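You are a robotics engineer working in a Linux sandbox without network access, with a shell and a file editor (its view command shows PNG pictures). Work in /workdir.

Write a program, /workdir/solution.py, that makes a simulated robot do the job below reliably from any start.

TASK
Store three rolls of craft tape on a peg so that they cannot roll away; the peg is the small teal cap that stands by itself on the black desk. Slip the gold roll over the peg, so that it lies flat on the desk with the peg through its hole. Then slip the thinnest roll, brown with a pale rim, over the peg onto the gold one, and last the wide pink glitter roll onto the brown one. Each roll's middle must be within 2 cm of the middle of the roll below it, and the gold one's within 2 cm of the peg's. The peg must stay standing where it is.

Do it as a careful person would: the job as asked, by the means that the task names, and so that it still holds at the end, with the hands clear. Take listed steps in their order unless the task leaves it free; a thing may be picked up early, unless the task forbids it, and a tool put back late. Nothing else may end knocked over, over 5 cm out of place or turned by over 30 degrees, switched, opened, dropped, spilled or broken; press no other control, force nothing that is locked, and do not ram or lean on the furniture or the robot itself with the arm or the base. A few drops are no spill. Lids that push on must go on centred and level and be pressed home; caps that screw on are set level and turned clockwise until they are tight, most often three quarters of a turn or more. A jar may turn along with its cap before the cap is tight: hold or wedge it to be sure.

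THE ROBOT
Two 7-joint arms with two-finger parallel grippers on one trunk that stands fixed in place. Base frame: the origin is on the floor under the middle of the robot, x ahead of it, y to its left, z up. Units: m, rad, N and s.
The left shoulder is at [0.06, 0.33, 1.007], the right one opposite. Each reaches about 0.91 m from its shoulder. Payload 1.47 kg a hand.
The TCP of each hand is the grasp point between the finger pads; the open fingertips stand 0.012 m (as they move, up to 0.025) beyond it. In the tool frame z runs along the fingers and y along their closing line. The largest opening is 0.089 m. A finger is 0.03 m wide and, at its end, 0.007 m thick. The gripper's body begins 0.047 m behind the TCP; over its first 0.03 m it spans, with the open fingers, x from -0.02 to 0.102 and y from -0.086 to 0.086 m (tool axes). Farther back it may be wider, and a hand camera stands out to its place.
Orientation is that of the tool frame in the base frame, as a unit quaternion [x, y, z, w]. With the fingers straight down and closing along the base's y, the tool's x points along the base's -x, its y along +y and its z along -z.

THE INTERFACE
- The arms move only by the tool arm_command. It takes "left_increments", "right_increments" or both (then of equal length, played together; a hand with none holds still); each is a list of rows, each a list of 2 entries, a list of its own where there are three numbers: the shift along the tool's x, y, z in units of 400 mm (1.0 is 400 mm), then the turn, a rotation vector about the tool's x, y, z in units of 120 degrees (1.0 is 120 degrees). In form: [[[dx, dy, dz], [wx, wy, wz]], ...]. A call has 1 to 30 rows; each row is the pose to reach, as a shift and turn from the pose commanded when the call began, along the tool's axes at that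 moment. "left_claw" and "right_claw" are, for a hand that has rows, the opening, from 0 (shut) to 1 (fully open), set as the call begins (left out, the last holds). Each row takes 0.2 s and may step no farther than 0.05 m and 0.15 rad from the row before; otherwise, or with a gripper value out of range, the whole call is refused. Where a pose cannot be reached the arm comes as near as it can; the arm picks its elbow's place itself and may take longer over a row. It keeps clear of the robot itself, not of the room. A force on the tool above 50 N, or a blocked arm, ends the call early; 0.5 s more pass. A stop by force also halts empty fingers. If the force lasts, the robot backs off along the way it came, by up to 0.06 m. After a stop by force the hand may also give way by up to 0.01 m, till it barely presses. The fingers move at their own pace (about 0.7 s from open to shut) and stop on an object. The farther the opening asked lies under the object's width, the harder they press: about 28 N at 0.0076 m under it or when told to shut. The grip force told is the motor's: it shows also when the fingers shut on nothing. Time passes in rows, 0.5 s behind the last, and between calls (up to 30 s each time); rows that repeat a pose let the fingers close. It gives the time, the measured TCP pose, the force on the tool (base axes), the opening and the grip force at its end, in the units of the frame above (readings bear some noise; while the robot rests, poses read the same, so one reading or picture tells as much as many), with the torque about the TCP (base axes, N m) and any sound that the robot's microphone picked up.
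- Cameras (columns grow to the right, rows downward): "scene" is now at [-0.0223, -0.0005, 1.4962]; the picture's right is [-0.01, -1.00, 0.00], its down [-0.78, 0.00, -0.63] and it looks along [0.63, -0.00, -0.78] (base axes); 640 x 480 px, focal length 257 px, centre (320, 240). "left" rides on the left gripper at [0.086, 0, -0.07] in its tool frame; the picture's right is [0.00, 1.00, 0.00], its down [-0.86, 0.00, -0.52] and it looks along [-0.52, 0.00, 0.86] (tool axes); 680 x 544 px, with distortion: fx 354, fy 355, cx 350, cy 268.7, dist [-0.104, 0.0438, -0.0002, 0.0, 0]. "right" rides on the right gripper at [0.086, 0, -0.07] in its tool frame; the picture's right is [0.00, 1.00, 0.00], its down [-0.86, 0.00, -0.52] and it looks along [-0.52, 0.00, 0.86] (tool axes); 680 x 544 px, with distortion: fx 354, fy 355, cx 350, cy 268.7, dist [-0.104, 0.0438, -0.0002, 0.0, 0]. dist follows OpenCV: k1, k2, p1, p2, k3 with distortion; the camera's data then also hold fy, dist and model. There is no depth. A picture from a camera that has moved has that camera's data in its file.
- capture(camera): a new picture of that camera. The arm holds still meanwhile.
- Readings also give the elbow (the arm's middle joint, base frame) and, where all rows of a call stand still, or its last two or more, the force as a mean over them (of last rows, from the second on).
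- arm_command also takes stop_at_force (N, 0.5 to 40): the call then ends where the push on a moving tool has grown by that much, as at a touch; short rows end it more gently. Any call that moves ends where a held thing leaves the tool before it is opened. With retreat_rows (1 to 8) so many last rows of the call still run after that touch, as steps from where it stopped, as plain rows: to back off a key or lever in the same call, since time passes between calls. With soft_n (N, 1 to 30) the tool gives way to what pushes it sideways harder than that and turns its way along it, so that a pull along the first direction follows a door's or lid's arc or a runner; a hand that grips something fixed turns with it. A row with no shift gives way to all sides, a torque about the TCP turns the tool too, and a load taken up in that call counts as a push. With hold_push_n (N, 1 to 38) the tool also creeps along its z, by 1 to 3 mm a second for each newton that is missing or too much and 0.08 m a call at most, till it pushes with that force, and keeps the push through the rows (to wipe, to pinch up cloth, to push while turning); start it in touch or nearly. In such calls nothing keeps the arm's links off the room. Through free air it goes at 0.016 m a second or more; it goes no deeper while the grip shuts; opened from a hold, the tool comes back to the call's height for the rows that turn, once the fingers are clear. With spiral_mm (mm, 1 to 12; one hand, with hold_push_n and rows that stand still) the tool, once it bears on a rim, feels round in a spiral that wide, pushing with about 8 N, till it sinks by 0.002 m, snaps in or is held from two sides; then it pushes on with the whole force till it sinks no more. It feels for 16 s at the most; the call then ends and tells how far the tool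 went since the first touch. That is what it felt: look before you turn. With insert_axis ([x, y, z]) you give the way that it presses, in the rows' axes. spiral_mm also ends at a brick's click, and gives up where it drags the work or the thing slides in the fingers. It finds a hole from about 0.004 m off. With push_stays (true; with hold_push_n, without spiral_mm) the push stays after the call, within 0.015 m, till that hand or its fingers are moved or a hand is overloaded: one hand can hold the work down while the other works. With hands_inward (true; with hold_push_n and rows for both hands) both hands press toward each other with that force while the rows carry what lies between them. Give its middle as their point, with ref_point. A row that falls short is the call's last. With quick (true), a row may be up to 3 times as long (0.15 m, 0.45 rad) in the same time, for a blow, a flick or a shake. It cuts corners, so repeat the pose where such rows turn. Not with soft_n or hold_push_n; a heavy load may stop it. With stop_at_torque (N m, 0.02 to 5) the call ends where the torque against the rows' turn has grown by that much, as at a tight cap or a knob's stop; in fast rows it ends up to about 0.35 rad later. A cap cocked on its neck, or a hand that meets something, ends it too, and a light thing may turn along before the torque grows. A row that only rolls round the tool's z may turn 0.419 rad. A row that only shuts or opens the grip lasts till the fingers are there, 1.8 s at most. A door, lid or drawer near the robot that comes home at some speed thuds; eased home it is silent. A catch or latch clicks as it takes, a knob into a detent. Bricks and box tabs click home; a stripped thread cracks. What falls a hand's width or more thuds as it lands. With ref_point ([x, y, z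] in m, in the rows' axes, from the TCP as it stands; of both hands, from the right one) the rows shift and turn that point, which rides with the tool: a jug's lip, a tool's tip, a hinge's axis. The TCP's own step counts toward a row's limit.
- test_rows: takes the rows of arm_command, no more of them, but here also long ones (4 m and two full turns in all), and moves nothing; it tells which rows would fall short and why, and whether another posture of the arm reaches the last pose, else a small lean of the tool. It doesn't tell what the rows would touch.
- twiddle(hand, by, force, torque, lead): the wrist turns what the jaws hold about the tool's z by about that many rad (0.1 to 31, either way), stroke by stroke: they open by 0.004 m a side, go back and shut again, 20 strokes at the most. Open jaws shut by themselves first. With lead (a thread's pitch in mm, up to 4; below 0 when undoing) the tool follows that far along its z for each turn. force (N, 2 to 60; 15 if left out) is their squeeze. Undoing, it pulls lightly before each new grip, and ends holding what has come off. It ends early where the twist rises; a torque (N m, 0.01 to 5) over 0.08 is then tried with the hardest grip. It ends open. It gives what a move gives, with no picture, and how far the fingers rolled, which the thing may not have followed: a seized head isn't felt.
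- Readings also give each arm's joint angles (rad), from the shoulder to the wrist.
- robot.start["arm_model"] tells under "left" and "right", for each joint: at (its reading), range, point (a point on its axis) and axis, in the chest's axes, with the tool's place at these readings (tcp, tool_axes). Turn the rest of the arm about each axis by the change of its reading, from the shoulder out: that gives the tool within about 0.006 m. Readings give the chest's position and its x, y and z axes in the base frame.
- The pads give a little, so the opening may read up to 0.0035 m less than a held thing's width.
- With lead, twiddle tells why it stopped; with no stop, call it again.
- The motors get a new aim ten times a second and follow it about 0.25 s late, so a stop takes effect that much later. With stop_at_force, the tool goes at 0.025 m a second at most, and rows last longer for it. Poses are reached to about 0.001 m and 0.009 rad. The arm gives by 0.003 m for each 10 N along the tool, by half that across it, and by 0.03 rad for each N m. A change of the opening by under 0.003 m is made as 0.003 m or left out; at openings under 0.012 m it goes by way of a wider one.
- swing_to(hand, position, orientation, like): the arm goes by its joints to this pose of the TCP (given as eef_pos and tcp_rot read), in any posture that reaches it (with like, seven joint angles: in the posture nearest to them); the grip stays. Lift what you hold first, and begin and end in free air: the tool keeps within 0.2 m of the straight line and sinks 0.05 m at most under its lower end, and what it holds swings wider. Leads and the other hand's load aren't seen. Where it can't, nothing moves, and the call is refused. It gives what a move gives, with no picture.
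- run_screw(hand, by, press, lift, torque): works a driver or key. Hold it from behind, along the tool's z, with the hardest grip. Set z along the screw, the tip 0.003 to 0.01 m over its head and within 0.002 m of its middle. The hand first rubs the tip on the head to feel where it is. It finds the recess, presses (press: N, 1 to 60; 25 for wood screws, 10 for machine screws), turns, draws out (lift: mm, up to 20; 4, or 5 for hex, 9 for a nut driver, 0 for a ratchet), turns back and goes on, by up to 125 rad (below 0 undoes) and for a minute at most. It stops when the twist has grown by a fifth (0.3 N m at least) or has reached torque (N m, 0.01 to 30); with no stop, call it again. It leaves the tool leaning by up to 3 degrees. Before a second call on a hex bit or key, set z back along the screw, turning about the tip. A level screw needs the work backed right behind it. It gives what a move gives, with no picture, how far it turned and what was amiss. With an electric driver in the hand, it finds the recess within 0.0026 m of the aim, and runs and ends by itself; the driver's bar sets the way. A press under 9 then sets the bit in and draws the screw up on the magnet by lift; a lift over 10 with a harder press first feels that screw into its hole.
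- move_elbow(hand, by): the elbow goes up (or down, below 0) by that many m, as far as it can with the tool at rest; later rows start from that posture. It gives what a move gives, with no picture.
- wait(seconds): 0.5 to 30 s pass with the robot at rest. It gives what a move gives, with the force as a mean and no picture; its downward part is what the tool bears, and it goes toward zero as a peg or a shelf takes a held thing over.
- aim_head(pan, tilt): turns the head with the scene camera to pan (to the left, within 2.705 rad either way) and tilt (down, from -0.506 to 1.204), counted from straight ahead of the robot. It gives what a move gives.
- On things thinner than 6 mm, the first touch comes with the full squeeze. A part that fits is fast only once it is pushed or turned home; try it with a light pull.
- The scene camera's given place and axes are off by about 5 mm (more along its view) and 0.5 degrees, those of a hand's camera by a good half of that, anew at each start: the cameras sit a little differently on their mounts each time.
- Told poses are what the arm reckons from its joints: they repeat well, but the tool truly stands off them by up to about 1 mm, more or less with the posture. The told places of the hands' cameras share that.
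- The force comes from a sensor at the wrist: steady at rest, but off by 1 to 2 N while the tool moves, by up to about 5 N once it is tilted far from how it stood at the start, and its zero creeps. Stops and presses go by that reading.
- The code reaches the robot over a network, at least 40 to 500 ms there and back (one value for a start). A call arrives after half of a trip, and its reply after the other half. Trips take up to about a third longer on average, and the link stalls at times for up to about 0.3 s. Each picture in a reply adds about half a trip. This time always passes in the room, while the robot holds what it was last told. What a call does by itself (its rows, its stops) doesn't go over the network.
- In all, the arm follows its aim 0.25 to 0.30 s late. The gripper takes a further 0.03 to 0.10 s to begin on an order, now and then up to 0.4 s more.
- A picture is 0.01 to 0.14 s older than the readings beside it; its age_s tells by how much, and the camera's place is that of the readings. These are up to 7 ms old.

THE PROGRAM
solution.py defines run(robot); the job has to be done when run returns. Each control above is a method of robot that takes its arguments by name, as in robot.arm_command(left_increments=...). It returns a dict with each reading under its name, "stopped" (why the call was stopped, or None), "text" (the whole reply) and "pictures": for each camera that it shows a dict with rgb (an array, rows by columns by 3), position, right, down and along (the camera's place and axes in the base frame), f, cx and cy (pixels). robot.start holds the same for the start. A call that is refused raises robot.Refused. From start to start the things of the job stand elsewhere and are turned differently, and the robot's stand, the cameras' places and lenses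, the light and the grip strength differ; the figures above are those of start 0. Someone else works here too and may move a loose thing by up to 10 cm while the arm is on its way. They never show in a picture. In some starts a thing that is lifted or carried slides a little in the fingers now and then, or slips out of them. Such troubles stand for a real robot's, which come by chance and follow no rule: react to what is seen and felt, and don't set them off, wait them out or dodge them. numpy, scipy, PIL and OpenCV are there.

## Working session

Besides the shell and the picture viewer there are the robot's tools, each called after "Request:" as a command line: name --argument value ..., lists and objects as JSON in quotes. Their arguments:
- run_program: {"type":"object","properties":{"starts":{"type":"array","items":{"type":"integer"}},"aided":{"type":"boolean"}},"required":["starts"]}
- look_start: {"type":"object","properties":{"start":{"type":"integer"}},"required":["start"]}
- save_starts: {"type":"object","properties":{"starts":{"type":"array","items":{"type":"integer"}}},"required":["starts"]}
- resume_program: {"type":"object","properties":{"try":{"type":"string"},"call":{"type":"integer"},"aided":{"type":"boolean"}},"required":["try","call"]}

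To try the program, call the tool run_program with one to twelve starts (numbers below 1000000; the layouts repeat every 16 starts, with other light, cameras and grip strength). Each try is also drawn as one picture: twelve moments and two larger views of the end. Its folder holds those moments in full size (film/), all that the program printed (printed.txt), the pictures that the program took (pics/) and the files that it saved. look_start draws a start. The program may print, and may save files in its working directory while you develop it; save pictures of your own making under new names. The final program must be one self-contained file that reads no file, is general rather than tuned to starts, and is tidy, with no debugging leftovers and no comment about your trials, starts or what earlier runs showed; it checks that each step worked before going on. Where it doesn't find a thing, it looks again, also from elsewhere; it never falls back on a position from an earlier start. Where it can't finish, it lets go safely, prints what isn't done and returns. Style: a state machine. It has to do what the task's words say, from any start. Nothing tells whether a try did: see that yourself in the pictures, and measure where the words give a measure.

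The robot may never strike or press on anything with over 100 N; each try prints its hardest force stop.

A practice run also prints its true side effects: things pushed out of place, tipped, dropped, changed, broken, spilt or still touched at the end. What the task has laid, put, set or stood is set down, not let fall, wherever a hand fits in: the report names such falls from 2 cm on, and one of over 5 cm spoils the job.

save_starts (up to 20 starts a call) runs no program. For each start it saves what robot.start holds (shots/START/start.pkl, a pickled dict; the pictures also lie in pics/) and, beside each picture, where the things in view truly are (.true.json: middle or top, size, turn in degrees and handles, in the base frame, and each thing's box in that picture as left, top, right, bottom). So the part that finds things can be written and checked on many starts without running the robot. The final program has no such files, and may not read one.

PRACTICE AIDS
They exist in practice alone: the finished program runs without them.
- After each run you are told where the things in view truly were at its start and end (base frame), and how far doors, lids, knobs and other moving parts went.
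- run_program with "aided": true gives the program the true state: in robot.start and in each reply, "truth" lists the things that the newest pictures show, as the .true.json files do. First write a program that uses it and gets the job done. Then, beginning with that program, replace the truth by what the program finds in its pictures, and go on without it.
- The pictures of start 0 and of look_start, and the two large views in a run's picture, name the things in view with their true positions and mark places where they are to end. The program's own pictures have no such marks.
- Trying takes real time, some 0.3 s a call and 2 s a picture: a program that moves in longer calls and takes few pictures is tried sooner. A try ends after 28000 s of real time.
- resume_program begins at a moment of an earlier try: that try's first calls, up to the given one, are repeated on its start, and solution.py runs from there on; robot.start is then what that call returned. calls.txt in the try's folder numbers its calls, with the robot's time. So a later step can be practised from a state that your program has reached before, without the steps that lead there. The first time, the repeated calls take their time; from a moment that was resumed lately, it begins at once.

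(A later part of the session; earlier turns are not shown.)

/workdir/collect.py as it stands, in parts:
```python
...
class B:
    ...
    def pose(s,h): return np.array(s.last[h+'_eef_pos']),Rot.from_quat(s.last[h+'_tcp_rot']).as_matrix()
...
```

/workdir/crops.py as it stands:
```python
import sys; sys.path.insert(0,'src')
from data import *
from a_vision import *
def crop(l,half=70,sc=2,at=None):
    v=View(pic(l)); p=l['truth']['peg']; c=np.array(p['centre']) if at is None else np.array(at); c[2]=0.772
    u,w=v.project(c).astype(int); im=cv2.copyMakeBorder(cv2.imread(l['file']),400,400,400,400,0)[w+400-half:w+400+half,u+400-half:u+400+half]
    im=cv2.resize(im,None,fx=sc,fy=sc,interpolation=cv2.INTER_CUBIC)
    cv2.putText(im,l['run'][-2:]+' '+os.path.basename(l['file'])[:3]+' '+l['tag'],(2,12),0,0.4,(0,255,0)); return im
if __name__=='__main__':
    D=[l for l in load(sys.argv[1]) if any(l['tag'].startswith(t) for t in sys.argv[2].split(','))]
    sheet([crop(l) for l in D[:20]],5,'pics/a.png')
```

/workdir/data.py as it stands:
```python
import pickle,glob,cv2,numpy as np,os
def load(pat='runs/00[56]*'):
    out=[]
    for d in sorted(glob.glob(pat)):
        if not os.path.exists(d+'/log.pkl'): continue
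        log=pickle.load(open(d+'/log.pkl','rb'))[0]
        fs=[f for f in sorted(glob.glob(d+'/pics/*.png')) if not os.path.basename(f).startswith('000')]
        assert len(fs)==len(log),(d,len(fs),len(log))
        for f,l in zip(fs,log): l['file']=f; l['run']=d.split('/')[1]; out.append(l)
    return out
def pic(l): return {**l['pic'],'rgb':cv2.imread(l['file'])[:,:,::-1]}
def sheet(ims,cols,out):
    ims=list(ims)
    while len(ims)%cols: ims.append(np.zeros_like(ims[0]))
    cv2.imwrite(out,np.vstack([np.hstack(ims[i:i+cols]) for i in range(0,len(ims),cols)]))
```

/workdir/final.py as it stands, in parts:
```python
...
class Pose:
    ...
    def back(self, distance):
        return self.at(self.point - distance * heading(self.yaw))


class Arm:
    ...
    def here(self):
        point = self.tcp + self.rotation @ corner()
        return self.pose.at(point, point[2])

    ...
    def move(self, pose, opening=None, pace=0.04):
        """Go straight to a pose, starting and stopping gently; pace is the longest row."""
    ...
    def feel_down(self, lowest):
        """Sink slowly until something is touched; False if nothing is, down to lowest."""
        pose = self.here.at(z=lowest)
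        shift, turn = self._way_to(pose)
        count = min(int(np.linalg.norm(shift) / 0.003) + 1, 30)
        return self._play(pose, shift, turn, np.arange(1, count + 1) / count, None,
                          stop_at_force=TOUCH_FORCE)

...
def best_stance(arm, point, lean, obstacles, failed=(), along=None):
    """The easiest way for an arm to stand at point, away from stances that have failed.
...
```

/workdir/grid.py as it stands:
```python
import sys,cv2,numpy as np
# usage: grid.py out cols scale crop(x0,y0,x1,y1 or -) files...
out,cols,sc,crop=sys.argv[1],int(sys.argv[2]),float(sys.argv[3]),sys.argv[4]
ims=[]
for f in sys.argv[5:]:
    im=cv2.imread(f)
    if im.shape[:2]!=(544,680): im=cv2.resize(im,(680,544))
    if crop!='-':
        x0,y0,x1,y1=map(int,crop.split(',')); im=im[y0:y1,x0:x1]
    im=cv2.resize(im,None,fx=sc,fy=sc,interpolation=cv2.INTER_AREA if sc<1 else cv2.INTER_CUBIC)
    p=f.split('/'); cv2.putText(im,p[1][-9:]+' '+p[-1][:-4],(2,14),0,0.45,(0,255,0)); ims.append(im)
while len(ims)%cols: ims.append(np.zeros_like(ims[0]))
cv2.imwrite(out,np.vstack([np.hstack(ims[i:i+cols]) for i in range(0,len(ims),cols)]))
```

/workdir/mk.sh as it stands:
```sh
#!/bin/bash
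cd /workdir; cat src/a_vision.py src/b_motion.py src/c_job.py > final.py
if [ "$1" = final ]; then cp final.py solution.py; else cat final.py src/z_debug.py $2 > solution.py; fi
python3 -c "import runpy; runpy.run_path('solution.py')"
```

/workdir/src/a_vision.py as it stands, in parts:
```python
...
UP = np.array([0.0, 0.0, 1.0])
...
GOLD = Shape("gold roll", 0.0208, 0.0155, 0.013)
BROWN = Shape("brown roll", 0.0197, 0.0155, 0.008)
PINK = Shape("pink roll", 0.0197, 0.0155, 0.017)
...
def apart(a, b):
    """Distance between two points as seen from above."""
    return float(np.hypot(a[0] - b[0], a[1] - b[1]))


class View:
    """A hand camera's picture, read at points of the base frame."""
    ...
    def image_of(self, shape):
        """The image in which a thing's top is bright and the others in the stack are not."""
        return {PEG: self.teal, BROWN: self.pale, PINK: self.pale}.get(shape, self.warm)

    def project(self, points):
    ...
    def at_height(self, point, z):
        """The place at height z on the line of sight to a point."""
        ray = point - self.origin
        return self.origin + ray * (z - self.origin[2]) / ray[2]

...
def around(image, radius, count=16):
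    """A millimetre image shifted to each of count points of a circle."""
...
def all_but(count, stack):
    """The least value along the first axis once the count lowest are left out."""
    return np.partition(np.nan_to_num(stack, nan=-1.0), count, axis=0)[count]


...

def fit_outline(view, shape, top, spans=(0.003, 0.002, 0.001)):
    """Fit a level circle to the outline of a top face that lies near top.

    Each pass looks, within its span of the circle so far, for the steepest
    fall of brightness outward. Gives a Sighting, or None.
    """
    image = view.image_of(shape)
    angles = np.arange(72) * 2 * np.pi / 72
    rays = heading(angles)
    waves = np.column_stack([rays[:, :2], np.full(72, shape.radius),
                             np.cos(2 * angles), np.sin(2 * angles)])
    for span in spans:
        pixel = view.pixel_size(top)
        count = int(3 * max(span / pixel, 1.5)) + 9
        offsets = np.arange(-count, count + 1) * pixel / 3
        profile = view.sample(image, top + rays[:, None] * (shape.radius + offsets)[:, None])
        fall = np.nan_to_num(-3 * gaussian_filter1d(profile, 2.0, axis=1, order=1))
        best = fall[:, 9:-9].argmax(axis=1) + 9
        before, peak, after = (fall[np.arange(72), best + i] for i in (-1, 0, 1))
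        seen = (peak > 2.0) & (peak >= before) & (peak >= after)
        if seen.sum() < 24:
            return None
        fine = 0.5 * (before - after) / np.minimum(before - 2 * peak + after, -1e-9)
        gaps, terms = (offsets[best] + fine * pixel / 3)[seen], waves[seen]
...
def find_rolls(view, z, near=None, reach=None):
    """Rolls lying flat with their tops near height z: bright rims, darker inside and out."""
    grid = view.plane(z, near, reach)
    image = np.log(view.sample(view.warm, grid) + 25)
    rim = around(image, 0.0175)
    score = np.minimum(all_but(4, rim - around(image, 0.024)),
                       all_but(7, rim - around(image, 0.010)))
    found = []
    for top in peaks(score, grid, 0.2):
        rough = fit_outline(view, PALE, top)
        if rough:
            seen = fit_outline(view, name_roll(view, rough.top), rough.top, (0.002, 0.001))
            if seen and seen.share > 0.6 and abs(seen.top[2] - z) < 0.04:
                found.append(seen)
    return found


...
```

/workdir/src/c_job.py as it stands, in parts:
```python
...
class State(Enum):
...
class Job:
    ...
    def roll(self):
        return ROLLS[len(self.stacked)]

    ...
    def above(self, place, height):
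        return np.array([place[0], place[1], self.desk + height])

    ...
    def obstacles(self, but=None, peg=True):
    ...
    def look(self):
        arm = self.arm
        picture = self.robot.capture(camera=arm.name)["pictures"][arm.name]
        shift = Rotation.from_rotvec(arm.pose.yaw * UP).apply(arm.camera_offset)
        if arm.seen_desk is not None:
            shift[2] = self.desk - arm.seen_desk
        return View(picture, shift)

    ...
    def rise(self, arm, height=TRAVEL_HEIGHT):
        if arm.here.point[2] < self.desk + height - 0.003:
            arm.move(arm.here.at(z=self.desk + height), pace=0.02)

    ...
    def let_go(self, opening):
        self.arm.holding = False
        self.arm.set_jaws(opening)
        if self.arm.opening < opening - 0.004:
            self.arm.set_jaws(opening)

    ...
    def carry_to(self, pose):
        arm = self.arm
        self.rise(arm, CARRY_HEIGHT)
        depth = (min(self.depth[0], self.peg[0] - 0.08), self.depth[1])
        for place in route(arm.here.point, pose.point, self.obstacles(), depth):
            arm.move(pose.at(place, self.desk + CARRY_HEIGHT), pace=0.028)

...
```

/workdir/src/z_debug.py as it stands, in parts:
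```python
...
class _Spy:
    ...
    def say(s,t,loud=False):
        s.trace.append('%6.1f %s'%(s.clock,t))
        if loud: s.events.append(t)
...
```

Request:
run_program --starts '[40,41,42,43,44,45,46,47,48,49,50,51]' --aided true

```text
start 40: the program ran to its end; ended at 142 s after 93 calls; force stops 0; side effects: none; picture: runs/014_start40/film.png
truly, at the start (base frame, m): foil washi tape middle [0.69, -0.097, 0.756], turned -70.0 degrees; desk front strip top [0.64, 0.25, 0.75], turned -90.0 degrees; lettered washi tape middle [0.533, 0.477, 0.754], turned -29.0 degrees; glitter washi tape middle [0.745, 0.203, 0.758], turned -131.0 degrees
truly, at the end (base frame, m): foil washi tape middle [0.641, 0.0, 0.756], turned -60.0 degrees; desk front strip top [0.64, 0.25, 0.75], turned -90.0 degrees; lettered washi tape middle [0.641, 0.0, 0.767], turned -76.0 degrees; glitter washi tape middle [0.641, -0.001, 0.779], turned -150.0 degrees; box lid middle [0.885, 0.345, 0.847], turned -90.0 degrees; gift box middle [0.885, 0.345, 0.798], turned -90.0 degrees; eye patch sachet middle [0.87, -0.385, 0.754], turned -85.0 degrees
truly, parts that move: stapler arm turns from 0 (shut) to 9 (open) degrees: -0 at the start, -0 to -0 on the way, -0 at the end
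The gold, brown and pink rolls are on the peg.

start 41: the program ran to its end; ended at 137 s after 92 calls; force stops 0; side effects: none; picture: runs/014_start41/film.png
truly, at the start (base frame, m): foil washi tape middle [0.542, -0.125, 0.756], turned 94.0 degrees; desk front strip top [0.64, 0.2, 0.75], turned -90.0 degrees; lettered washi tape middle [0.567, 0.364, 0.754], turned -121.0 degrees; glitter washi tape middle [0.625, 0.294, 0.758], turned 91.0 degrees; glue stick cap middle [0.64, -0.05, 0.767], turned -90.0 degrees
truly, at the end (base frame, m): foil washi tape middle [0.641, -0.051, 0.756], turned 96.0 degrees; desk front strip top [0.64, 0.2, 0.75], turned -90.0 degrees; lettered washi tape middle [0.642, -0.051, 0.767], turned -157.0 degrees; glitter washi tape middle [0.641, -0.051, 0.779], turned 61.0 degrees; glue stick middle [0.64, 0.7, 0.791], turned -90.0 degrees; box lid middle [0.885, 0.295, 0.847], turned -90.0 degrees; eye patch sachet middle [0.87, -0.435, 0.754], turned -85.0 degrees
truly, parts that move: stapler arm turns from 0 (shut) to 9 (open) degrees: -0 at the start, -0 to -0 on the way, -0 at the end; ink pad lid turns from 0 (shut) to 180 (open) degrees: 180 at the start, 180 to 180 on the way, 180 at the end
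The gold, brown and pink rolls are on the peg.

start 42: the program ran to its end; ended at 184 s after 134 calls; force stops 0; side effects: none; picture: runs/014_start42/film.png
truly, at the start (base frame, m): foil washi tape middle [0.644, -0.435, 0.756], turned 73.0 degrees; desk front strip top [0.69, 0.2, 0.75], turned -90.0 degrees; lettered washi tape middle [0.587, 0.43, 0.754], turned 149.0 degrees; glitter washi tape middle [0.718, 0.262, 0.758], turned -56.0 degrees; glue stick cap middle [0.69, -0.05, 0.767], turned -90.0 degrees; box lid middle [0.935, 0.295, 0.847], turned -90.0 degrees; gift box middle [0.935, 0.295, 0.798], turned -90.0 degrees; torn sticker middle [0.895, 0.172, 0.75], turned -78.0 degrees
truly, at the end (base frame, m): foil washi tape middle [0.691, -0.05, 0.756], turned 122.0 degrees; desk front strip top [0.69, 0.2, 0.75], turned -90.0 degrees; lettered washi tape middle [0.692, -0.051, 0.767], turned 120.0 degrees; glitter washi tape middle [0.69, -0.051, 0.779], turned -87.0 degrees; glue stick middle [0.69, 0.7, 0.791], turned -90.0 degrees
truly, parts that move: stapler arm turns from 0 (shut) to 9 (open) degrees: -0 at the start, -0 to -0 on the way, -0 at the end; ink pad lid turns from 0 (shut) to 180 (open) degrees: 180 at the start, 180 to 180 on the way, 180 at the end
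The gold, brown and pink rolls are on the peg.
gold /carry:Dropped; brown/reach>CHOOSE; brown/approach>CHOOSE; brown/carry:Dropped

start 43: the program ran to its end; ended at 135 s after 95 calls; force stops 0; side effects: none; picture: runs/014_start43/film.png
truly, at the start (base frame, m): foil washi tape middle [0.715, -0.187, 0.756], turned 55.0 degrees; desk front strip top [0.74, 0.25, 0.75], turned -90.0 degrees; lettered washi tape middle [0.788, 0.07, 0.754], turned -6.0 degrees; glitter washi tape middle [0.86, 0.241, 0.758], turned -33.0 degrees; glue stick cap middle [0.74, 0.0, 0.767], turned -90.0 degrees; box lid middle [0.985, 0.345, 0.847], turned -90.0 degrees
truly, at the end (base frame, m): foil washi tape middle [0.741, 0.0, 0.756], turned 69.0 degrees; desk front strip top [0.74, 0.25, 0.75], turned -90.0 degrees; lettered washi tape middle [0.741, 0.0, 0.767], turned -8.0 degrees; glitter washi tape middle [0.741, -0.001, 0.779], turned -53.0 degrees
The gold, brown and pink rolls are on the peg.

start 44: the program ran to its end; ended at 142 s after 93 calls; force stops 0; side effects: none; picture: runs/014_start44/film.png
truly, at the start (base frame, m): foil washi tape middle [0.668, -0.185, 0.756], turned 42.0 degrees; desk front strip top [0.74, 0.2, 0.75], turned -90.0 degrees; lettered washi tape middle [0.68, 0.46, 0.754], turned -148.0 degrees; glitter washi tape middle [0.729, 0.29, 0.758], turned 23.0 degrees; glue stick cap middle [0.74, -0.05, 0.767], turned -90.0 degrees
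truly, at the end (base frame, m): foil washi tape middle [0.742, -0.05, 0.756], turned 51.0 degrees; desk front strip top [0.74, 0.2, 0.75], turned -90.0 degrees; lettered washi tape middle [0.741, -0.051, 0.767], turned 171.0 degrees; glitter washi tape middle [0.741, -0.05, 0.779], turned -2.0 degrees
truly, parts that move: ink pad lid turns from 0 (shut) to 180 (open) degrees: 180 at the start, 180 to 180 on the way, 180 at the end; stapler arm turns from 0 (shut) to 9 (open) degrees: -0 at the start, -0 to -0 on the way, -0 at the end
The gold, brown and pink rolls are on the peg.

start 45: the program ran to its end; ended at 133 s after 91 calls; force stops 0; side effects: none; picture: runs/014_start45/film.png
truly, at the start (base frame, m): foil washi tape middle [0.665, -0.295, 0.756], turned 149.0 degrees; desk front strip top [0.74, 0.15, 0.75], turned -90.0 degrees; lettered washi tape middle [0.857, -0.019, 0.754], turned -74.0 degrees; glitter washi tape middle [0.796, 0.206, 0.758], turned -113.0 degrees; glue stick cap middle [0.74, -0.1, 0.767], turned -90.0 degrees
truly, at the end (base frame, m): foil washi tape middle [0.741, -0.1, 0.756], turned 164.0 degrees; desk front strip top [0.74, 0.15, 0.75], turned -90.0 degrees; lettered washi tape middle [0.742, -0.1, 0.767], turned -75.0 degrees; glitter washi tape middle [0.74, -0.101, 0.779], turned -136.0 degrees; glue stick middle [0.74, 0.65, 0.791], turned -90.0 degrees
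truly, parts that move: ink pad lid turns from 0 (shut) to 180 (open) degrees: 180 at the start, 180 to 180 on the way, 180 at the end
The gold, brown and pink rolls are on the peg.

start 46: the program ran to its end; ended at 202 s after 123 calls; force stops 0; side effects: none; picture: runs/014_start46/film.png
truly, at the start (base frame, m): foil washi tape middle [0.626, -0.354, 0.756], turned -33.0 degrees; desk front strip top [0.69, 0.15, 0.75], turned -90.0 degrees; lettered washi tape middle [0.632, 0.289, 0.754], turned -33.0 degrees; glitter washi tape middle [0.714, 0.063, 0.758], turned -136.0 degrees; box lid middle [0.935, 0.245, 0.847], turned -90.0 degrees; gift box middle [0.935, 0.245, 0.798], turned -90.0 degrees; torn sticker middle [0.895, 0.122, 0.75], turned -78.0 degrees; ink pad middle [0.94, 0.364, 0.757], turned 0.0 degrees; glue stick middle [0.69, 0.65, 0.791], turned -90.0 degrees; glue stick cap middle [0.69, -0.1, 0.767], turned -90.0 degrees
truly, at the end (base frame, m): foil washi tape middle [0.691, -0.1, 0.756], turned -8.0 degrees; desk front strip top [0.69, 0.15, 0.75], turned -90.0 degrees; lettered washi tape middle [0.692, -0.101, 0.767], turned -63.0 degrees; glitter washi tape middle [0.69, -0.101, 0.779], turned -148.0 degrees; glue stick middle [0.69, 0.65, 0.791], turned -90.0 degrees; glue stick cap middle [0.69, -0.1, 0.767], turned -90.0 degrees
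truly, parts that move: ink pad lid turns from 0 (shut) to 180 (open) degrees: 180 at the start, 180 to 180 on the way, 180 at the end
The gold, brown and pink rolls are on the peg.
gold /carry:Dropped; gold /carry:Dropped

start 47: the program ran to its end; ended at 187 s after 103 calls; force stops 0; side effects: none; picture: runs/014_start47/film.png
truly, at the start (base frame, m): foil washi tape middle [0.777, -0.416, 0.756], turned -174.0 degrees; desk front strip top [0.74, 0.2, 0.75], turned -90.0 degrees; lettered washi tape middle [0.669, 0.088, 0.754], turned -60.0 degrees; glitter washi tape middle [0.649, -0.02, 0.758], turned 62.0 degrees; glue stick cap middle [0.74, -0.05, 0.767], turned -90.0 degrees; torn sticker middle [0.945, 0.172, 0.75], turned -78.0 degrees; box lid middle [0.985, 0.295, 0.847], turned -90.0 degrees; blossom note pack middle [0.967, 0.069, 0.751], turned -90.0 degrees; gift box middle [0.985, 0.295, 0.798], turned -90.0 degrees
truly, at the end (base frame, m): foil washi tape middle [0.742, -0.049, 0.756], turned -145.0 degrees; desk front strip top [0.74, 0.2, 0.75], turned -90.0 degrees; lettered washi tape middle [0.741, -0.05, 0.767], turned -96.0 degrees; glitter washi tape middle [0.74, -0.05, 0.779], turned 56.0 degrees; glue stick middle [0.74, 0.7, 0.791], turned -90.0 degrees
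The gold, brown and pink rolls are on the peg.
brown/reach>CHOOSE; brown/approach>CHOOSE

start 48: the program ran to its end; ended at 161 s after 93 calls; force stops 0; side effects: none; picture: runs/014_start48/film.png
truly, at the start (base frame, m): foil washi tape middle [0.796, -0.257, 0.756], turned 73.0 degrees; desk front strip top [0.69, 0.2, 0.75], turned -90.0 degrees; glitter washi tape middle [0.731, 0.157, 0.758], turned -2.0 degrees; glue stick cap middle [0.69, -0.05, 0.767], turned -90.0 degrees
truly, at the end (base frame, m): foil washi tape middle [0.691, -0.05, 0.756], turned 90.0 degrees; desk front strip top [0.69, 0.2, 0.75], turned -90.0 degrees; lettered washi tape middle [0.691, -0.051, 0.767], turned -92.0 degrees; glitter washi tape middle [0.69, -0.05, 0.779], turned -19.0 degrees; glue stick middle [0.69, 0.7, 0.791], turned -90.0 degrees
truly, parts that move: stapler arm turns from 0 (shut) to 9 (open) degrees: -0 at the start, -0 to -0 on the way, -0 at the end; ink pad lid turns from 0 (shut) to 180 (open) degrees: 180 at the start, 180 to 180 on the way, 180 at the end
The gold, brown and pink rolls are on the peg.

start 49: the program ran to its end; ended at 139 s after 92 calls; force stops 0; side effects: none; picture: runs/014_start49/film.png
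truly, at the start (base frame, m): foil washi tape middle [0.629, -0.401, 0.756], turned 2.0 degrees; desk front strip top [0.69, 0.2, 0.75], turned -90.0 degrees; lettered washi tape middle [0.772, 0.359, 0.754], turned 64.0 degrees; glitter washi tape middle [0.758, 0.012, 0.758], turned -133.0 degrees; glue stick cap middle [0.69, -0.05, 0.767], turned -90.0 degrees; torn sticker middle [0.895, 0.172, 0.75], turned -78.0 degrees; box lid middle [0.935, 0.295, 0.847], turned -90.0 degrees; blossom note pack middle [0.917, 0.069, 0.751], turned -90.0 degrees; gift box middle [0.935, 0.295, 0.798], turned -90.0 degrees
truly, at the end (base frame, m): foil washi tape middle [0.69, -0.05, 0.756], turned 32.0 degrees; desk front strip top [0.69, 0.2, 0.75], turned -90.0 degrees; lettered washi tape middle [0.69, -0.051, 0.767], turned 30.0 degrees; glitter washi tape middle [0.691, -0.05, 0.779], turned -130.0 degrees; glue stick middle [0.69, 0.7, 0.791], turned -90.0 degrees
truly, parts that move: ink pad lid turns from 0 (shut) to 180 (open) degrees: 180 at the start, 180 to 180 on the way, 180 at the end; stapler arm turns from 0 (shut) to 9 (open) degrees: -0 at the start, -0 to -0 on the way, -0 at the end; punch button slides from 0 (shut) to 6 (open) mm: -0 at the start, -0 to -0 on the way, -0 at the end
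The gold, brown and pink rolls are on the peg.

start 50: the program ran to its end; ended at 153 s after 92 calls; force stops 0; side effects: none; picture: runs/014_start50/film.png
truly, at the start (base frame, m): foil washi tape middle [0.716, -0.294, 0.756], turned 171.0 degrees; desk front strip top [0.74, 0.15, 0.75], turned -90.0 degrees; lettered washi tape middle [0.702, 0.299, 0.754], turned -92.0 degrees; glitter washi tape middle [0.832, 0.028, 0.758], turned 177.0 degrees; box lid middle [0.985, 0.245, 0.847], turned -90.0 degrees; glue stick middle [0.74, 0.65, 0.791], turned -90.0 degrees; gift box middle [0.985, 0.245, 0.798], turned -90.0 degrees
truly, at the end (base frame, m): foil washi tape middle [0.741, -0.1, 0.756], turned -174.0 degrees; desk front strip top [0.74, 0.15, 0.75], turned -90.0 degrees; lettered washi tape middle [0.741, -0.101, 0.767], turned -121.0 degrees; glitter washi tape middle [0.741, -0.1, 0.779], turned 166.0 degrees; glue stick middle [0.74, 0.65, 0.791], turned -90.0 degrees
truly, parts that move: ink pad lid turns from 0 (shut) to 180 (open) degrees: 180 at the start, 180 to 180 on the way, 180 at the end; stapler arm turns from 0 (shut) to 9 (open) degrees: -0 at the start, -0 to -0 on the way, -0 at the end
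The gold, brown and pink rolls are on the peg.

start 51: the program ran to its end; ended at 151 s after 91 calls; force stops 0; side effects: none; picture: runs/014_start51/film.png
truly, at the start (base frame, m): foil washi tape middle [0.593, -0.383, 0.756], turned -125.0 degrees; desk front strip top [0.64, 0.2, 0.75], turned -90.0 degrees; lettered washi tape middle [0.617, 0.025, 0.754], turned -42.0 degrees; glitter washi tape middle [0.53, 0.147, 0.758], turned -77.0 degrees; glue stick cap middle [0.64, -0.05, 0.767], turned -90.0 degrees
truly, at the end (base frame, m): foil washi tape middle [0.641, -0.05, 0.756], turned -94.0 degrees; desk front strip top [0.64, 0.2, 0.75], turned -90.0 degrees; lettered washi tape middle [0.641, -0.051, 0.767], turned -46.0 degrees; glitter washi tape middle [0.641, -0.05, 0.779], turned -89.0 degrees; box lid middle [0.885, 0.295, 0.847], turned -90.0 degrees; eye patch sachet middle [0.87, -0.435, 0.754], turned -85.0 degrees
The gold, brown and pink rolls are on the peg.
```

```bash
cd /workdir && cat > st.py <<'E'
import sys,glob,pickle,re,numpy as np
np.set_printoptions(precision=0,suppress=True)
for d in sorted(glob.glob(sys.argv[1])):
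    try: L=pickle.load(open(d+'/log.pkl','rb'))[0]
    except Exception: continue
    tr=open(d+'/trace.txt').read() if glob.glob(d+'/trace.txt') else ''
    if 'INJ' in tr: continue
    out=[]; prev={}; held=set()
    for l in L:
        peg=l['truth'].get('peg'); tag=l['tag'].split()
        if not peg: continue
        p=np.array(peg['centre'])
        for k in('gold','brown','pink'):
            t=l['truth'].get(k)
            if not t: continue
            c=np.array(t['centre'])
            if c[2]>0.76 or np.hypot(*(c-p)[:2])<0.01: prev.pop(k,None); continue
            if tag[0]=='lost' and tag[1]==k: out.append('slip %s@%.0f%s'%(k,np.hypot(*(c-p)[:2])*1000,'' if t['tilt']<2 else ' tilt%d'%t['tilt'])); prev[k]=c; continue
            if k in prev and np.hypot(*(c-prev[k])[:2])>0.008 and tag[0] in('approach','reach','hover','down','grasp'):
                oth=min(np.hypot(*(c-np.array(o['centre']))[:2]) for n,o in l['truth'].items() if o and n!=k)
                out.append('move %s %s->%s near %.0f'%(k,tag[0][:3],(c-p)[:2]*1000,oth*1000))
            prev[k]=c
    if out: print(d[5:],'; '.join(out))
E
python3 st.py 'runs/01[0-9]*'; python3 st.py 'runs/00[567]*'
```

```text
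010_start28 slip gold@153; move gold rea->[-78. -54.] near 95
011_start18 move gold rea->[ -44. -138.] near 145
011_start28 slip brown@266; slip pink@105
011_start29 slip gold@95
011_start32 slip gold@156; move gold rea->[ -13. -157.] near 158; slip brown@436; slip brown@66
014_start42 slip gold@254; move brown rea->[-39. 481.] near 182; slip brown@86
014_start46 slip gold@157; slip gold@81
014_start47 move brown rea->[-62.  70.] near 49
005_start13 move gold dow->[ -86. -137.] near 162
005_start2 move brown dow->[-48. 251.] near 186
006_start21 move gold dow->[ -79. -108.] near 134
006_start24 move gold hov->[ 101. -125.] near 161; move gold app->[ 128. -140.] near 190
007_start27 move gold rea->[ -74. -221.] near 233; move gold app->[ -82. -227.] near 241
007_start28 slip gold@63; move gold rea->[ -24. -112.] near 115
007_start30 slip pink@164
```

```bash
cd /workdir && cat > src/inj_paper.py <<'E'

def _inject(job,spy):
    rng=np.random.default_rng(int(abs(spy.start['left_eef_pos'][0])*1e5+abs(spy.start['right_eef_pos'][1])*1e7)); done=set(); orig=job.carry
    def carry():
        if job.roll in done: return orig()
        done.add(job.roll); arm=job.arm
        d=np.array([rng.uniform(0.145,0.175),rng.uniform(-0.2,-0.02) if arm.side<0 else rng.uniform(-0.02,0.15)])
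        st=best_stance(arm,job.above(job.peg[:2]+d,0.001),arm.pose.lean,job.obstacles())
        spy.say('INJ %s %s'%(job.roll.name[:5],(d*1000).round()),True)
        job.carry_to(st.pose); arm.feel_down(job.desk-0.005); job.let_go(0.06)
        job.rise(arm); arm.move(arm.here.back(0.085)); job.look(); arm.move(arm.here.back(-0.085)); job.look()
        return State.CHOOSE
    job.carry=carry
E
./mk.sh dev src/inj_paper.py
```

```text
(no output)
```

Request:
run_program --starts '[56,57,58,62]' --aided true

```text
start 56: the program ran to its end; ended at 1034 s after 705 calls; force stops 0; side effects: none; picture: runs/015_start56/film.png
truly, at the start (base frame, m): foil washi tape middle [0.69, -0.097, 0.756], turned -70.0 degrees; desk front strip top [0.64, 0.25, 0.75], turned -90.0 degrees; lettered washi tape middle [0.533, 0.477, 0.754], turned -29.0 degrees; glitter washi tape middle [0.745, 0.203, 0.758], turned -131.0 degrees; glue stick cap middle [0.64, 0.0, 0.767], turned -90.0 degrees
truly, at the end (base frame, m): foil washi tape middle [0.808, -0.188, 0.761], turned -80.0 degrees; desk front strip top [0.64, 0.25, 0.75], turned -90.0 degrees; lettered washi tape middle [0.533, 0.477, 0.754], turned -29.0 degrees; glitter washi tape middle [0.745, 0.203, 0.758], turned -131.0 degrees; box lid middle [0.885, 0.345, 0.847], turned -90.0 degrees; glue stick middle [0.64, 0.75, 0.791], turned -90.0 degrees; gift box middle [0.885, 0.345, 0.798], turned -90.0 degrees; eye patch sachet middle [0.87, -0.385, 0.754], turned -85.0 degrees
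truly, parts that move: tweezer arm turns from 0 (shut) to 3 (open) degrees: -0 at the start, -0 to -0 on the way, -0 at the end; ink pad lid turns from 0 (shut) to 180 (open) degrees: 180 at the start, 180 to 180 on the way, 180 at the end
Not on the peg: gold roll, brown roll, pink roll; too many attempts at the gold roll failed.
INJ gold  [ 167. -188.]; gold /approach>CHOOSE; gold /approach>CHOOSE; gold /approach>CHOOSE; gold /approach>CHOOSE; gold /approach>CHOOSE; gold /approach>CHOOSE; gold /approach>CHOOSE; gold /approach>CHOOSE; gold /approach>CHOOSE; gold /approach>CHOOSE; gold /approach>CHOOSE; gold /approach>CHOOSE; gold /approach>CHOOSE; gold /approach>CHOOSE; gold /approach>CHOOSE; gold /approach>CHOOSE; gold /approach>CHOOSE; gold /approach>CHOOSE; gold /approach>CHOOSE; gold /approach>CHOOSE; gold /approach>CHOOSE

start 57: the program ran to its end; ended at 199 s after 126 calls; force stops 0; side effects: none; picture: runs/015_start57/film.png
truly, at the start (base frame, m): foil washi tape middle [0.542, -0.125, 0.756], turned 94.0 degrees; desk front strip top [0.64, 0.2, 0.75], turned -90.0 degrees; lettered washi tape middle [0.567, 0.364, 0.754], turned -121.0 degrees; glitter washi tape middle [0.625, 0.294, 0.758], turned 91.0 degrees; glue stick cap middle [0.64, -0.05, 0.767], turned -90.0 degrees
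truly, at the end (base frame, m): foil washi tape middle [0.64, -0.05, 0.756], turned 96.0 degrees; desk front strip top [0.64, 0.2, 0.75], turned -90.0 degrees; lettered washi tape middle [0.8, -0.011, 0.754], turned -149.0 degrees; glitter washi tape middle [0.625, 0.294, 0.758], turned 91.0 degrees; glue stick middle [0.64, 0.7, 0.791], turned -90.0 degrees; box lid middle [0.885, 0.295, 0.847], turned -90.0 degrees; eye patch sachet middle [0.87, -0.435, 0.754], turned -85.0 degrees
truly, parts that move: ink pad lid turns from 0 (shut) to 180 (open) degrees: 180 at the start, 180 to 180 on the way, 180 at the end; stapler arm turns from 0 (shut) to 9 (open) degrees: -0 at the start, -0 to -0 on the way, -0 at the end
Not on the peg: brown roll, pink roll; the brown roll was not found.
INJ gold  [148. -36.]; gold /approach>CHOOSE; INJ brown [159.  37.]

start 58: the program ran to its end; ended at 174 s after 93 calls; force stops 0; side effects: none; picture: runs/015_start58/film.png
truly, at the start (base frame, m): foil washi tape middle [0.644, -0.435, 0.756], turned 73.0 degrees; desk front strip top [0.69, 0.2, 0.75], turned -90.0 degrees; lettered washi tape middle [0.587, 0.43, 0.754], turned 149.0 degrees; glitter washi tape middle [0.718, 0.262, 0.758], turned -56.0 degrees; glue stick cap middle [0.69, -0.05, 0.767], turned -90.0 degrees; box lid middle [0.935, 0.295, 0.847], turned -90.0 degrees; gift box middle [0.935, 0.295, 0.798], turned -90.0 degrees; torn sticker middle [0.895, 0.173, 0.75], turned -78.0 degrees; glue stick middle [0.69, 0.7, 0.791], turned -90.0 degrees
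truly, at the end (base frame, m): foil washi tape middle [0.839, -0.101, 0.756], turned 105.0 degrees; desk front strip top [0.69, 0.2, 0.75], turned -90.0 degrees; lettered washi tape middle [0.587, 0.43, 0.754], turned 149.0 degrees; glitter washi tape middle [0.718, 0.262, 0.758], turned -56.0 degrees; glue stick middle [0.69, 0.7, 0.791], turned -90.0 degrees
truly, parts that move: ink pad lid turns from 0 (shut) to 180 (open) degrees: 180 at the start, 180 to 180 on the way, 180 at the end
Not on the peg: gold roll, brown roll, pink roll; the gold roll was not found.
INJ gold  [150. -51.]; gold /approach>CHOOSE

start 62: the program ran to its end; ended at 370 s after 252 calls; force stops 0; side effects: none; picture: runs/015_start62/film.png
truly, at the start (base frame, m): foil washi tape middle [0.626, -0.354, 0.756], turned -33.0 degrees; desk front strip top [0.69, 0.15, 0.75], turned -90.0 degrees; lettered washi tape middle [0.632, 0.289, 0.754], turned -33.0 degrees; glitter washi tape middle [0.714, 0.063, 0.758], turned -136.0 degrees; glue stick cap middle [0.69, -0.1, 0.767], turned -90.0 degrees
truly, at the end (base frame, m): foil washi tape middle [0.69, -0.1, 0.756], turned -10.0 degrees; desk front strip top [0.69, 0.15, 0.75], turned -90.0 degrees; lettered washi tape middle [0.69, -0.1, 0.767], turned -55.0 degrees; glitter washi tape middle [0.691, -0.1, 0.779], turned -144.0 degrees; glue stick middle [0.69, 0.65, 0.791], turned -90.0 degrees; glue stick cap middle [0.691, -0.1, 0.767], turned -90.0 degrees
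truly, parts that move: stapler arm turns from 0 (shut) to 9 (open) degrees: -0 at the start, -0 to -0 on the way, -0 at the end; ink pad lid turns from 0 (shut) to 180 (open) degrees: 180 at the start, 180 to 180 on the way, 180 at the end
The gold, brown and pink rolls are on the peg.
INJ gold  [172. -68.]; gold /approach>CHOOSE; INJ brown [145.  42.]; INJ pink  [ 157. -157.]; pink /approach>CHOOSE; pink  align err [1. 0.] tilt 11; pink /lower>SET_DOWN
```

```bash
cd /workdir && cat > /tmp/c.py <<'E'
import sys; sys.path.insert(0,'.'); sys.path.insert(0,'src')
from crops import *
ims=[]
for l in load('runs/015*'):
    if l['tag'].startswith('carry'):
        k=l['tag'].split()[1]; t=l['truth'][k]
        if t and t['centre'][2]<0.77 and t['centre'][0]-l['truth']['peg']['centre'][0]>0.13: ims.append(crop(l,half=70,at=t['centre']))
sheet(ims[:15],5,'pics/a.png')
E
python3 /tmp/c.py; python3 grid.py pics/b.png 2 1 - $(ls runs/015_start57/pics/00[45]*.png)
```

```text
(no output)
```

View /workdir/pics/a.png

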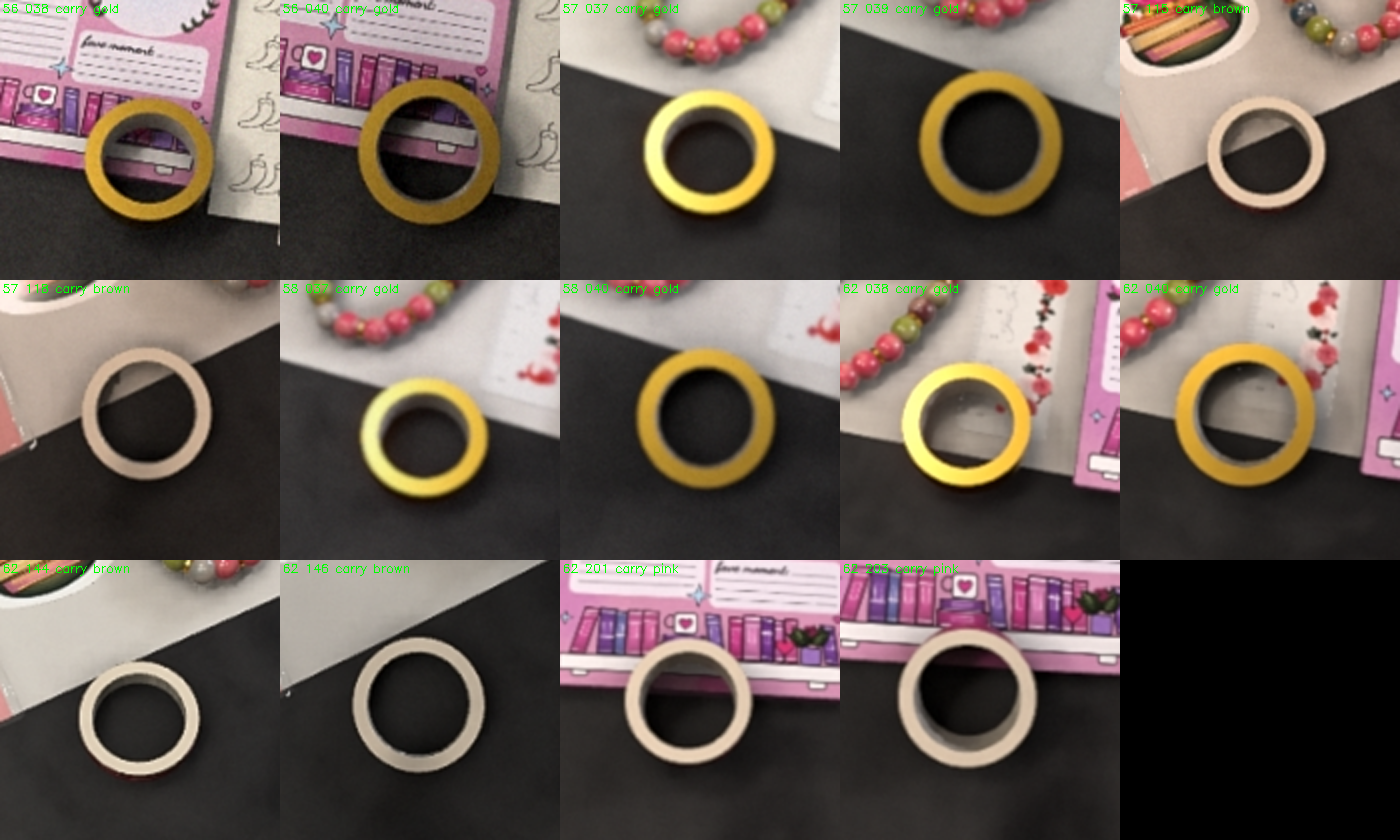

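View /workdir/pics/b.png

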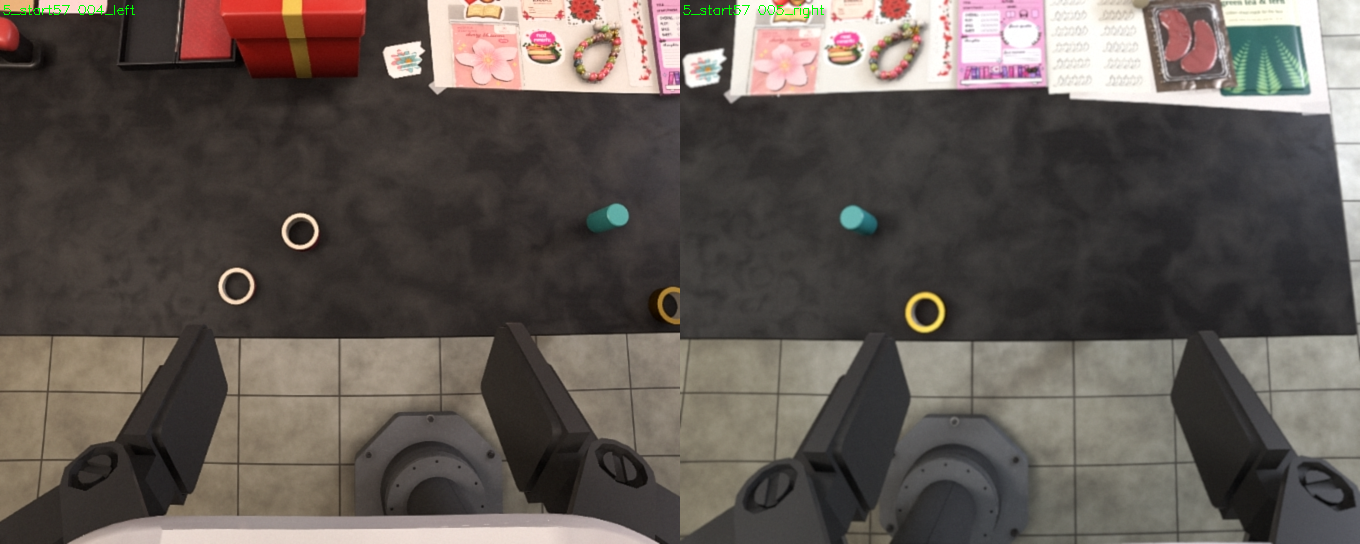

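```bash
cd /workdir && python3 - <<'E'
def sub(p,pairs):
    s=open(p).read()
    for a,b,*n in pairs:
        assert s.count(a)==(n[0] if n else 1),(s.count(a),a)
        s=s.replace(a,b)
    open(p,'w').write(s)
sub('src/a_vision.py',[
('''def fit_outline(view, shape, top, spans=(0.003, 0.002, 0.001)):
    """Fit a level circle to the outline of a top face that lies near top.

    Each pass looks, within its span of the circle so far, for the steepest
    fall of brightness outward. Gives a Sighting, or None.
    """
    image = view.image_of(shape)
''','''def fit_top(view, shape, top, spans=(0.003, 0.002, 0.001)):
    """Fit a top face by its outline or, where that is faint as on paper, by its hole."""
    outline = fit_edge(view, shape, top, spans, shape.radius)
    if shape.hole and not (outline and outline.share > 0.75):
        hole = fit_edge(view, shape, top, spans, shape.hole)
        if hole and hole.share > 0.75:
            return hole
    return outline


def fit_edge(view, shape, top, spans, radius):
    """Fit a level circle to the outer or inner edge of a top face that lies near top.

    Each pass looks, within its span of the circle so far, for the steepest
    fall of brightness off the face. Gives a Sighting, or None.
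    """
    image = view.image_of(shape) * (-1 if radius == shape.hole else 1)
'''),
('np.full(72, shape.radius)','np.full(72, radius)'),
('(shape.radius + offsets)','(radius + offsets)'),
('fit_outline(','fit_top(',3),
('''    score = np.minimum(all_but(4, rim - around(image, 0.024)),
                       all_but(7, rim - around(image, 0.010)))
''','''    outside, inside = around(image, 0.024), around(image, 0.010)
    score = np.minimum(all_but(1, rim) - all_but(3, outside),
                       np.minimum(all_but(10, rim - outside), all_but(7, rim - inside)))
'''),
])
E
cat > th.py <<'E'
import sys,time; sys.path.insert(0,'src')
from data import *
from a_vision import *
np.set_printoptions(precision=2,suppress=True,linewidth=200)
S={'gold':GOLD,'brown':BROWN,'pink':PINK}; R={}
for l in load('runs/01[0-4]*'):
    tag=l['tag'].split()
    if tag[0] not in('approach','reach'): continue
    k=tag[1]; t=l['truth'][k]
    if not t or t['centre'][2]>0.76 or 2<t['tilt']<178: continue
    sh=Rotation.from_rotvec(l['yaw']*UP).apply(l['off']); sh[2]=l['desk']-l['seen_desk']; v=View(pic(l),sh)
    top=np.array(t['centre']); top[2]=l['desk']+S[k].height
    o=fit_edge(v,S[k],top,(0.003,0.002,0.001),S[k].radius); i=fit_edge(v,S[k],top,(0.003,0.002,0.001),S[k].hole)
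    if not o or o.share<0.7 or apart(o.top,top)>0.006: continue
    if not i: print('no inner',l['file']); continue
    d=np.linalg.norm(o.top-v.origin)/np.linalg.norm(i.top-v.origin)
    R.setdefault((tag[0],k),[]).append([(o.top[2]-top[2])*1000,(i.top[2]-top[2])*1000,d*S[k].hole*1000,i.share,apart(v.at_height(i.top,top[2]),v.at_height(o.top,top[2]))*1000])
for k,a in sorted(R.items()):
    a=np.array(a); print(k,len(a),'mean',a.mean(0),'sd',a.std(0)[:3],'min',a.min(0)[:4],'max',a.max(0))
E
python3 th.py
```

```text
('approach', 'brown') 60 mean [ 0.45 -4.2  15.18  0.98  0.04] sd [0.98 2.87 0.17] min [ -0.9  -12.93  14.58   0.82] max [ 3.13 -0.32 15.45  1.    0.12]
('approach', 'gold') 57 mean [-0.2  -2.96 15.31  0.94  0.05] sd [0.97 2.3  0.14] min [ -2.27 -11.49  14.87   0.81] max [ 1.65  0.05 15.53  1.    0.15]
('approach', 'pink') 42 mean [ 0.11 -4.14 15.19  1.    0.07] sd [1.15 2.46 0.15] min [ -2.66 -12.55  14.58   0.97] max [ 2.07 -0.72 15.43  1.    0.11]
('reach', 'brown') 103 mean [-0.32 -3.83 15.16  0.91  0.22] sd [1.22 2.8  0.2 ] min [ -3.37 -10.27  14.61   0.61] max [ 2.29  1.39 15.52  1.    0.7 ]
('reach', 'gold') 102 mean [-0.41 -7.71 14.8   0.85  0.68] sd [0.86 3.92 0.35] min [ -2.63 -14.63  14.29   0.64] max [ 1.19  1.66 15.6   1.    1.12]
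('reach', 'pink') 74 mean [-1.04 -3.36 15.25  0.93  0.21] sd [1.26 3.29 0.34] min [ -3.82 -13.17  14.07   0.58] max [ 0.86  0.6  15.55  1.    1.45]
```

```bash
cd /workdir && cat > tp.py <<'E'
import sys,time; sys.path.insert(0,'src')
from data import *
import a_vision
from a_vision import *
np.set_printoptions(precision=1,suppress=True,linewidth=200)
S={'gold':GOLD,'brown':BROWN,'pink':PINK}; cnt={}
for l in load('runs/015*'):
    tag=l['tag'].split()
    if len(tag)<2 or l['seen_desk'] is None: continue
    k=tag[1]; t=l['truth'][k]
    if not t or t['centre'][2]>0.765 or t['centre'][0]-l['truth']['peg']['centre'][0]<0.13: continue
    c=cnt[l['run'],k]=cnt.get((l['run'],k),0)+1
    if c>5: continue
    sh=Rotation.from_rotvec(l['yaw']*UP).apply(l['off']); sh[2]=l['desk']-l['seen_desk']; v=View(pic(l),sh)
    top=np.array(t['centre']); top[2]+=S[k].height/2; px=v.project(top)
    if not(20<px[0]<660 and 20<px[1]<400): continue
    out=[]
    R,G,B=cv2.split(v.rgb)
    for im in (v.warm,G-0.6*B,0.3*R+0.7*G-0.75*B):
        v.image_of=lambda s:im
        o=fit_edge(v,S[k],top+[0.001,0.001,0],(0.003,0.002,0.001),S[k].radius)
        out.append(o and '%.2f dz%5.1f e%.1f'%(o.share,(o.top[2]-top[2])*1000,apart(v.at_height(o.top,top[2]),top)*1000))
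    print(l['run'][-2:],tag[0][:4],k[:4],*out,sep=' | ')
E
python3 tp.py
```

```text
56 | carr | gold | 0.78 dz -1.1 e0.6 | 1.00 dz -1.6 e0.6 | 1.00 dz -1.5 e0.6
56 | carr | gold | 0.96 dz -0.5 e0.7 | 1.00 dz -0.5 e0.7 | 1.00 dz -0.5 e0.7
56 | surv | gold | 0.65 dz -5.5 e1.3 | 0.97 dz -8.1 e1.4 | 0.99 dz -4.7 e1.2
56 | surv | gold | 0.39 dz -0.5 e0.5 | 0.71 dz-11.9 e0.4 | 0.92 dz-10.0 e0.3
56 | surv | gold | 0.93 dz -1.6 e2.6 | 0.96 dz -0.1 e2.6 | 0.88 dz  0.8 e2.6
57 | carr | gold | 1.00 dz -0.6 e1.5 | 1.00 dz -0.8 e1.5 | 1.00 dz -0.3 e1.5
57 | carr | gold | 0.97 dz -1.0 e1.0 | 1.00 dz -1.2 e1.0 | 1.00 dz -1.1 e1.0
57 | surv | gold | 0.64 dz -1.8 e1.4 | 0.86 dz -3.9 e1.2 | 0.99 dz -1.2 e1.3
57 | surv | gold | 1.00 dz  2.6 e2.5 | 1.00 dz  2.7 e2.5 | 1.00 dz  3.5 e2.6
57 | carr | brow | 1.00 dz -1.2 e0.8 | 1.00 dz -1.1 e0.8 | 1.00 dz -0.9 e0.8
57 | carr | brow | 1.00 dz -1.0 e0.6 | 1.00 dz -1.0 e0.6 | 1.00 dz -0.9 e0.6
57 | surv | brow | 1.00 dz  0.5 e1.5 | 1.00 dz  1.2 e1.5 | 0.99 dz  2.2 e1.5
57 | surv | brow | 0.99 dz  4.7 e3.1 | 0.97 dz  4.8 e3.1 | 1.00 dz  5.9 e3.1
57 | surv | brow | 1.00 dz  0.6 e0.8 | 1.00 dz  0.5 e0.8 | 1.00 dz  2.6 e0.7
58 | carr | gold | 1.00 dz -1.8 e0.9 | 1.00 dz -1.4 e0.9 | 1.00 dz -1.0 e0.9
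58 | carr | gold | 0.97 dz -1.7 e0.4 | 1.00 dz -2.0 e0.4 | 1.00 dz -1.8 e0.4
58 | surv | gold | 0.74 dz  3.1 e2.4 | 1.00 dz  2.6 e2.7 | 1.00 dz  3.4 e2.7
58 | surv | gold | 0.64 dz  2.7 e2.0 | 1.00 dz -2.5 e2.5 | 1.00 dz -0.1 e2.4
58 | surv | gold | 0.78 dz  3.6 e2.8 | 1.00 dz  3.5 e2.9 | 1.00 dz  4.0 e2.9
62 | carr | gold | 0.97 dz -0.4 e2.1 | 1.00 dz -0.6 e2.2 | 1.00 dz -0.1 e2.2
62 | carr | gold | 1.00 dz -2.9 e1.8 | 1.00 dz -3.1 e1.8 | 1.00 dz -2.9 e1.8
62 | surv | gold | 0.50 dz 23.5 e1.8 | 0.96 dz  3.1 e3.3 | 1.00 dz  3.7 e3.3
62 | carr | brow | 1.00 dz -0.5 e0.7 | 1.00 dz -0.5 e0.7 | 1.00 dz -0.4 e0.7
62 | carr | brow | 1.00 dz  0.4 e0.9 | 1.00 dz  0.3 e0.9 | 1.00 dz  0.4 e0.9
62 | surv | brow | 0.81 dz -1.1 e1.3 | 0.79 dz -1.1 e1.3 | 0.78 dz -0.4 e1.3
62 | surv | brow | 0.82 dz  5.6 e2.3 | 0.82 dz  5.3 e2.3 | 0.79 dz  7.8 e2.2
62 | appr | brow | 0.99 dz -0.4 e1.2 | 0.99 dz -0.4 e1.2 | 0.99 dz -0.3 e1.2
62 | carr | pink | 0.60 dz  4.4 e2.2 | 0.58 dz  4.9 e2.1 | 0.61 dz  4.9 e2.1
62 | carr | pink | 1.00 dz -3.8 e1.8 | 1.00 dz -3.8 e1.8 | 1.00 dz -3.6 e1.8
62 | surv | pink | 0.56 dz 14.6 e2.8 | 0.58 dz  5.8 e2.6 | 0.61 dz  6.7 e2.5
62 | surv | pink | 0.58 dz -7.6 e1.0 | 0.61 dz -9.0 e1.0 | 0.60 dz -8.4 e0.9
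```

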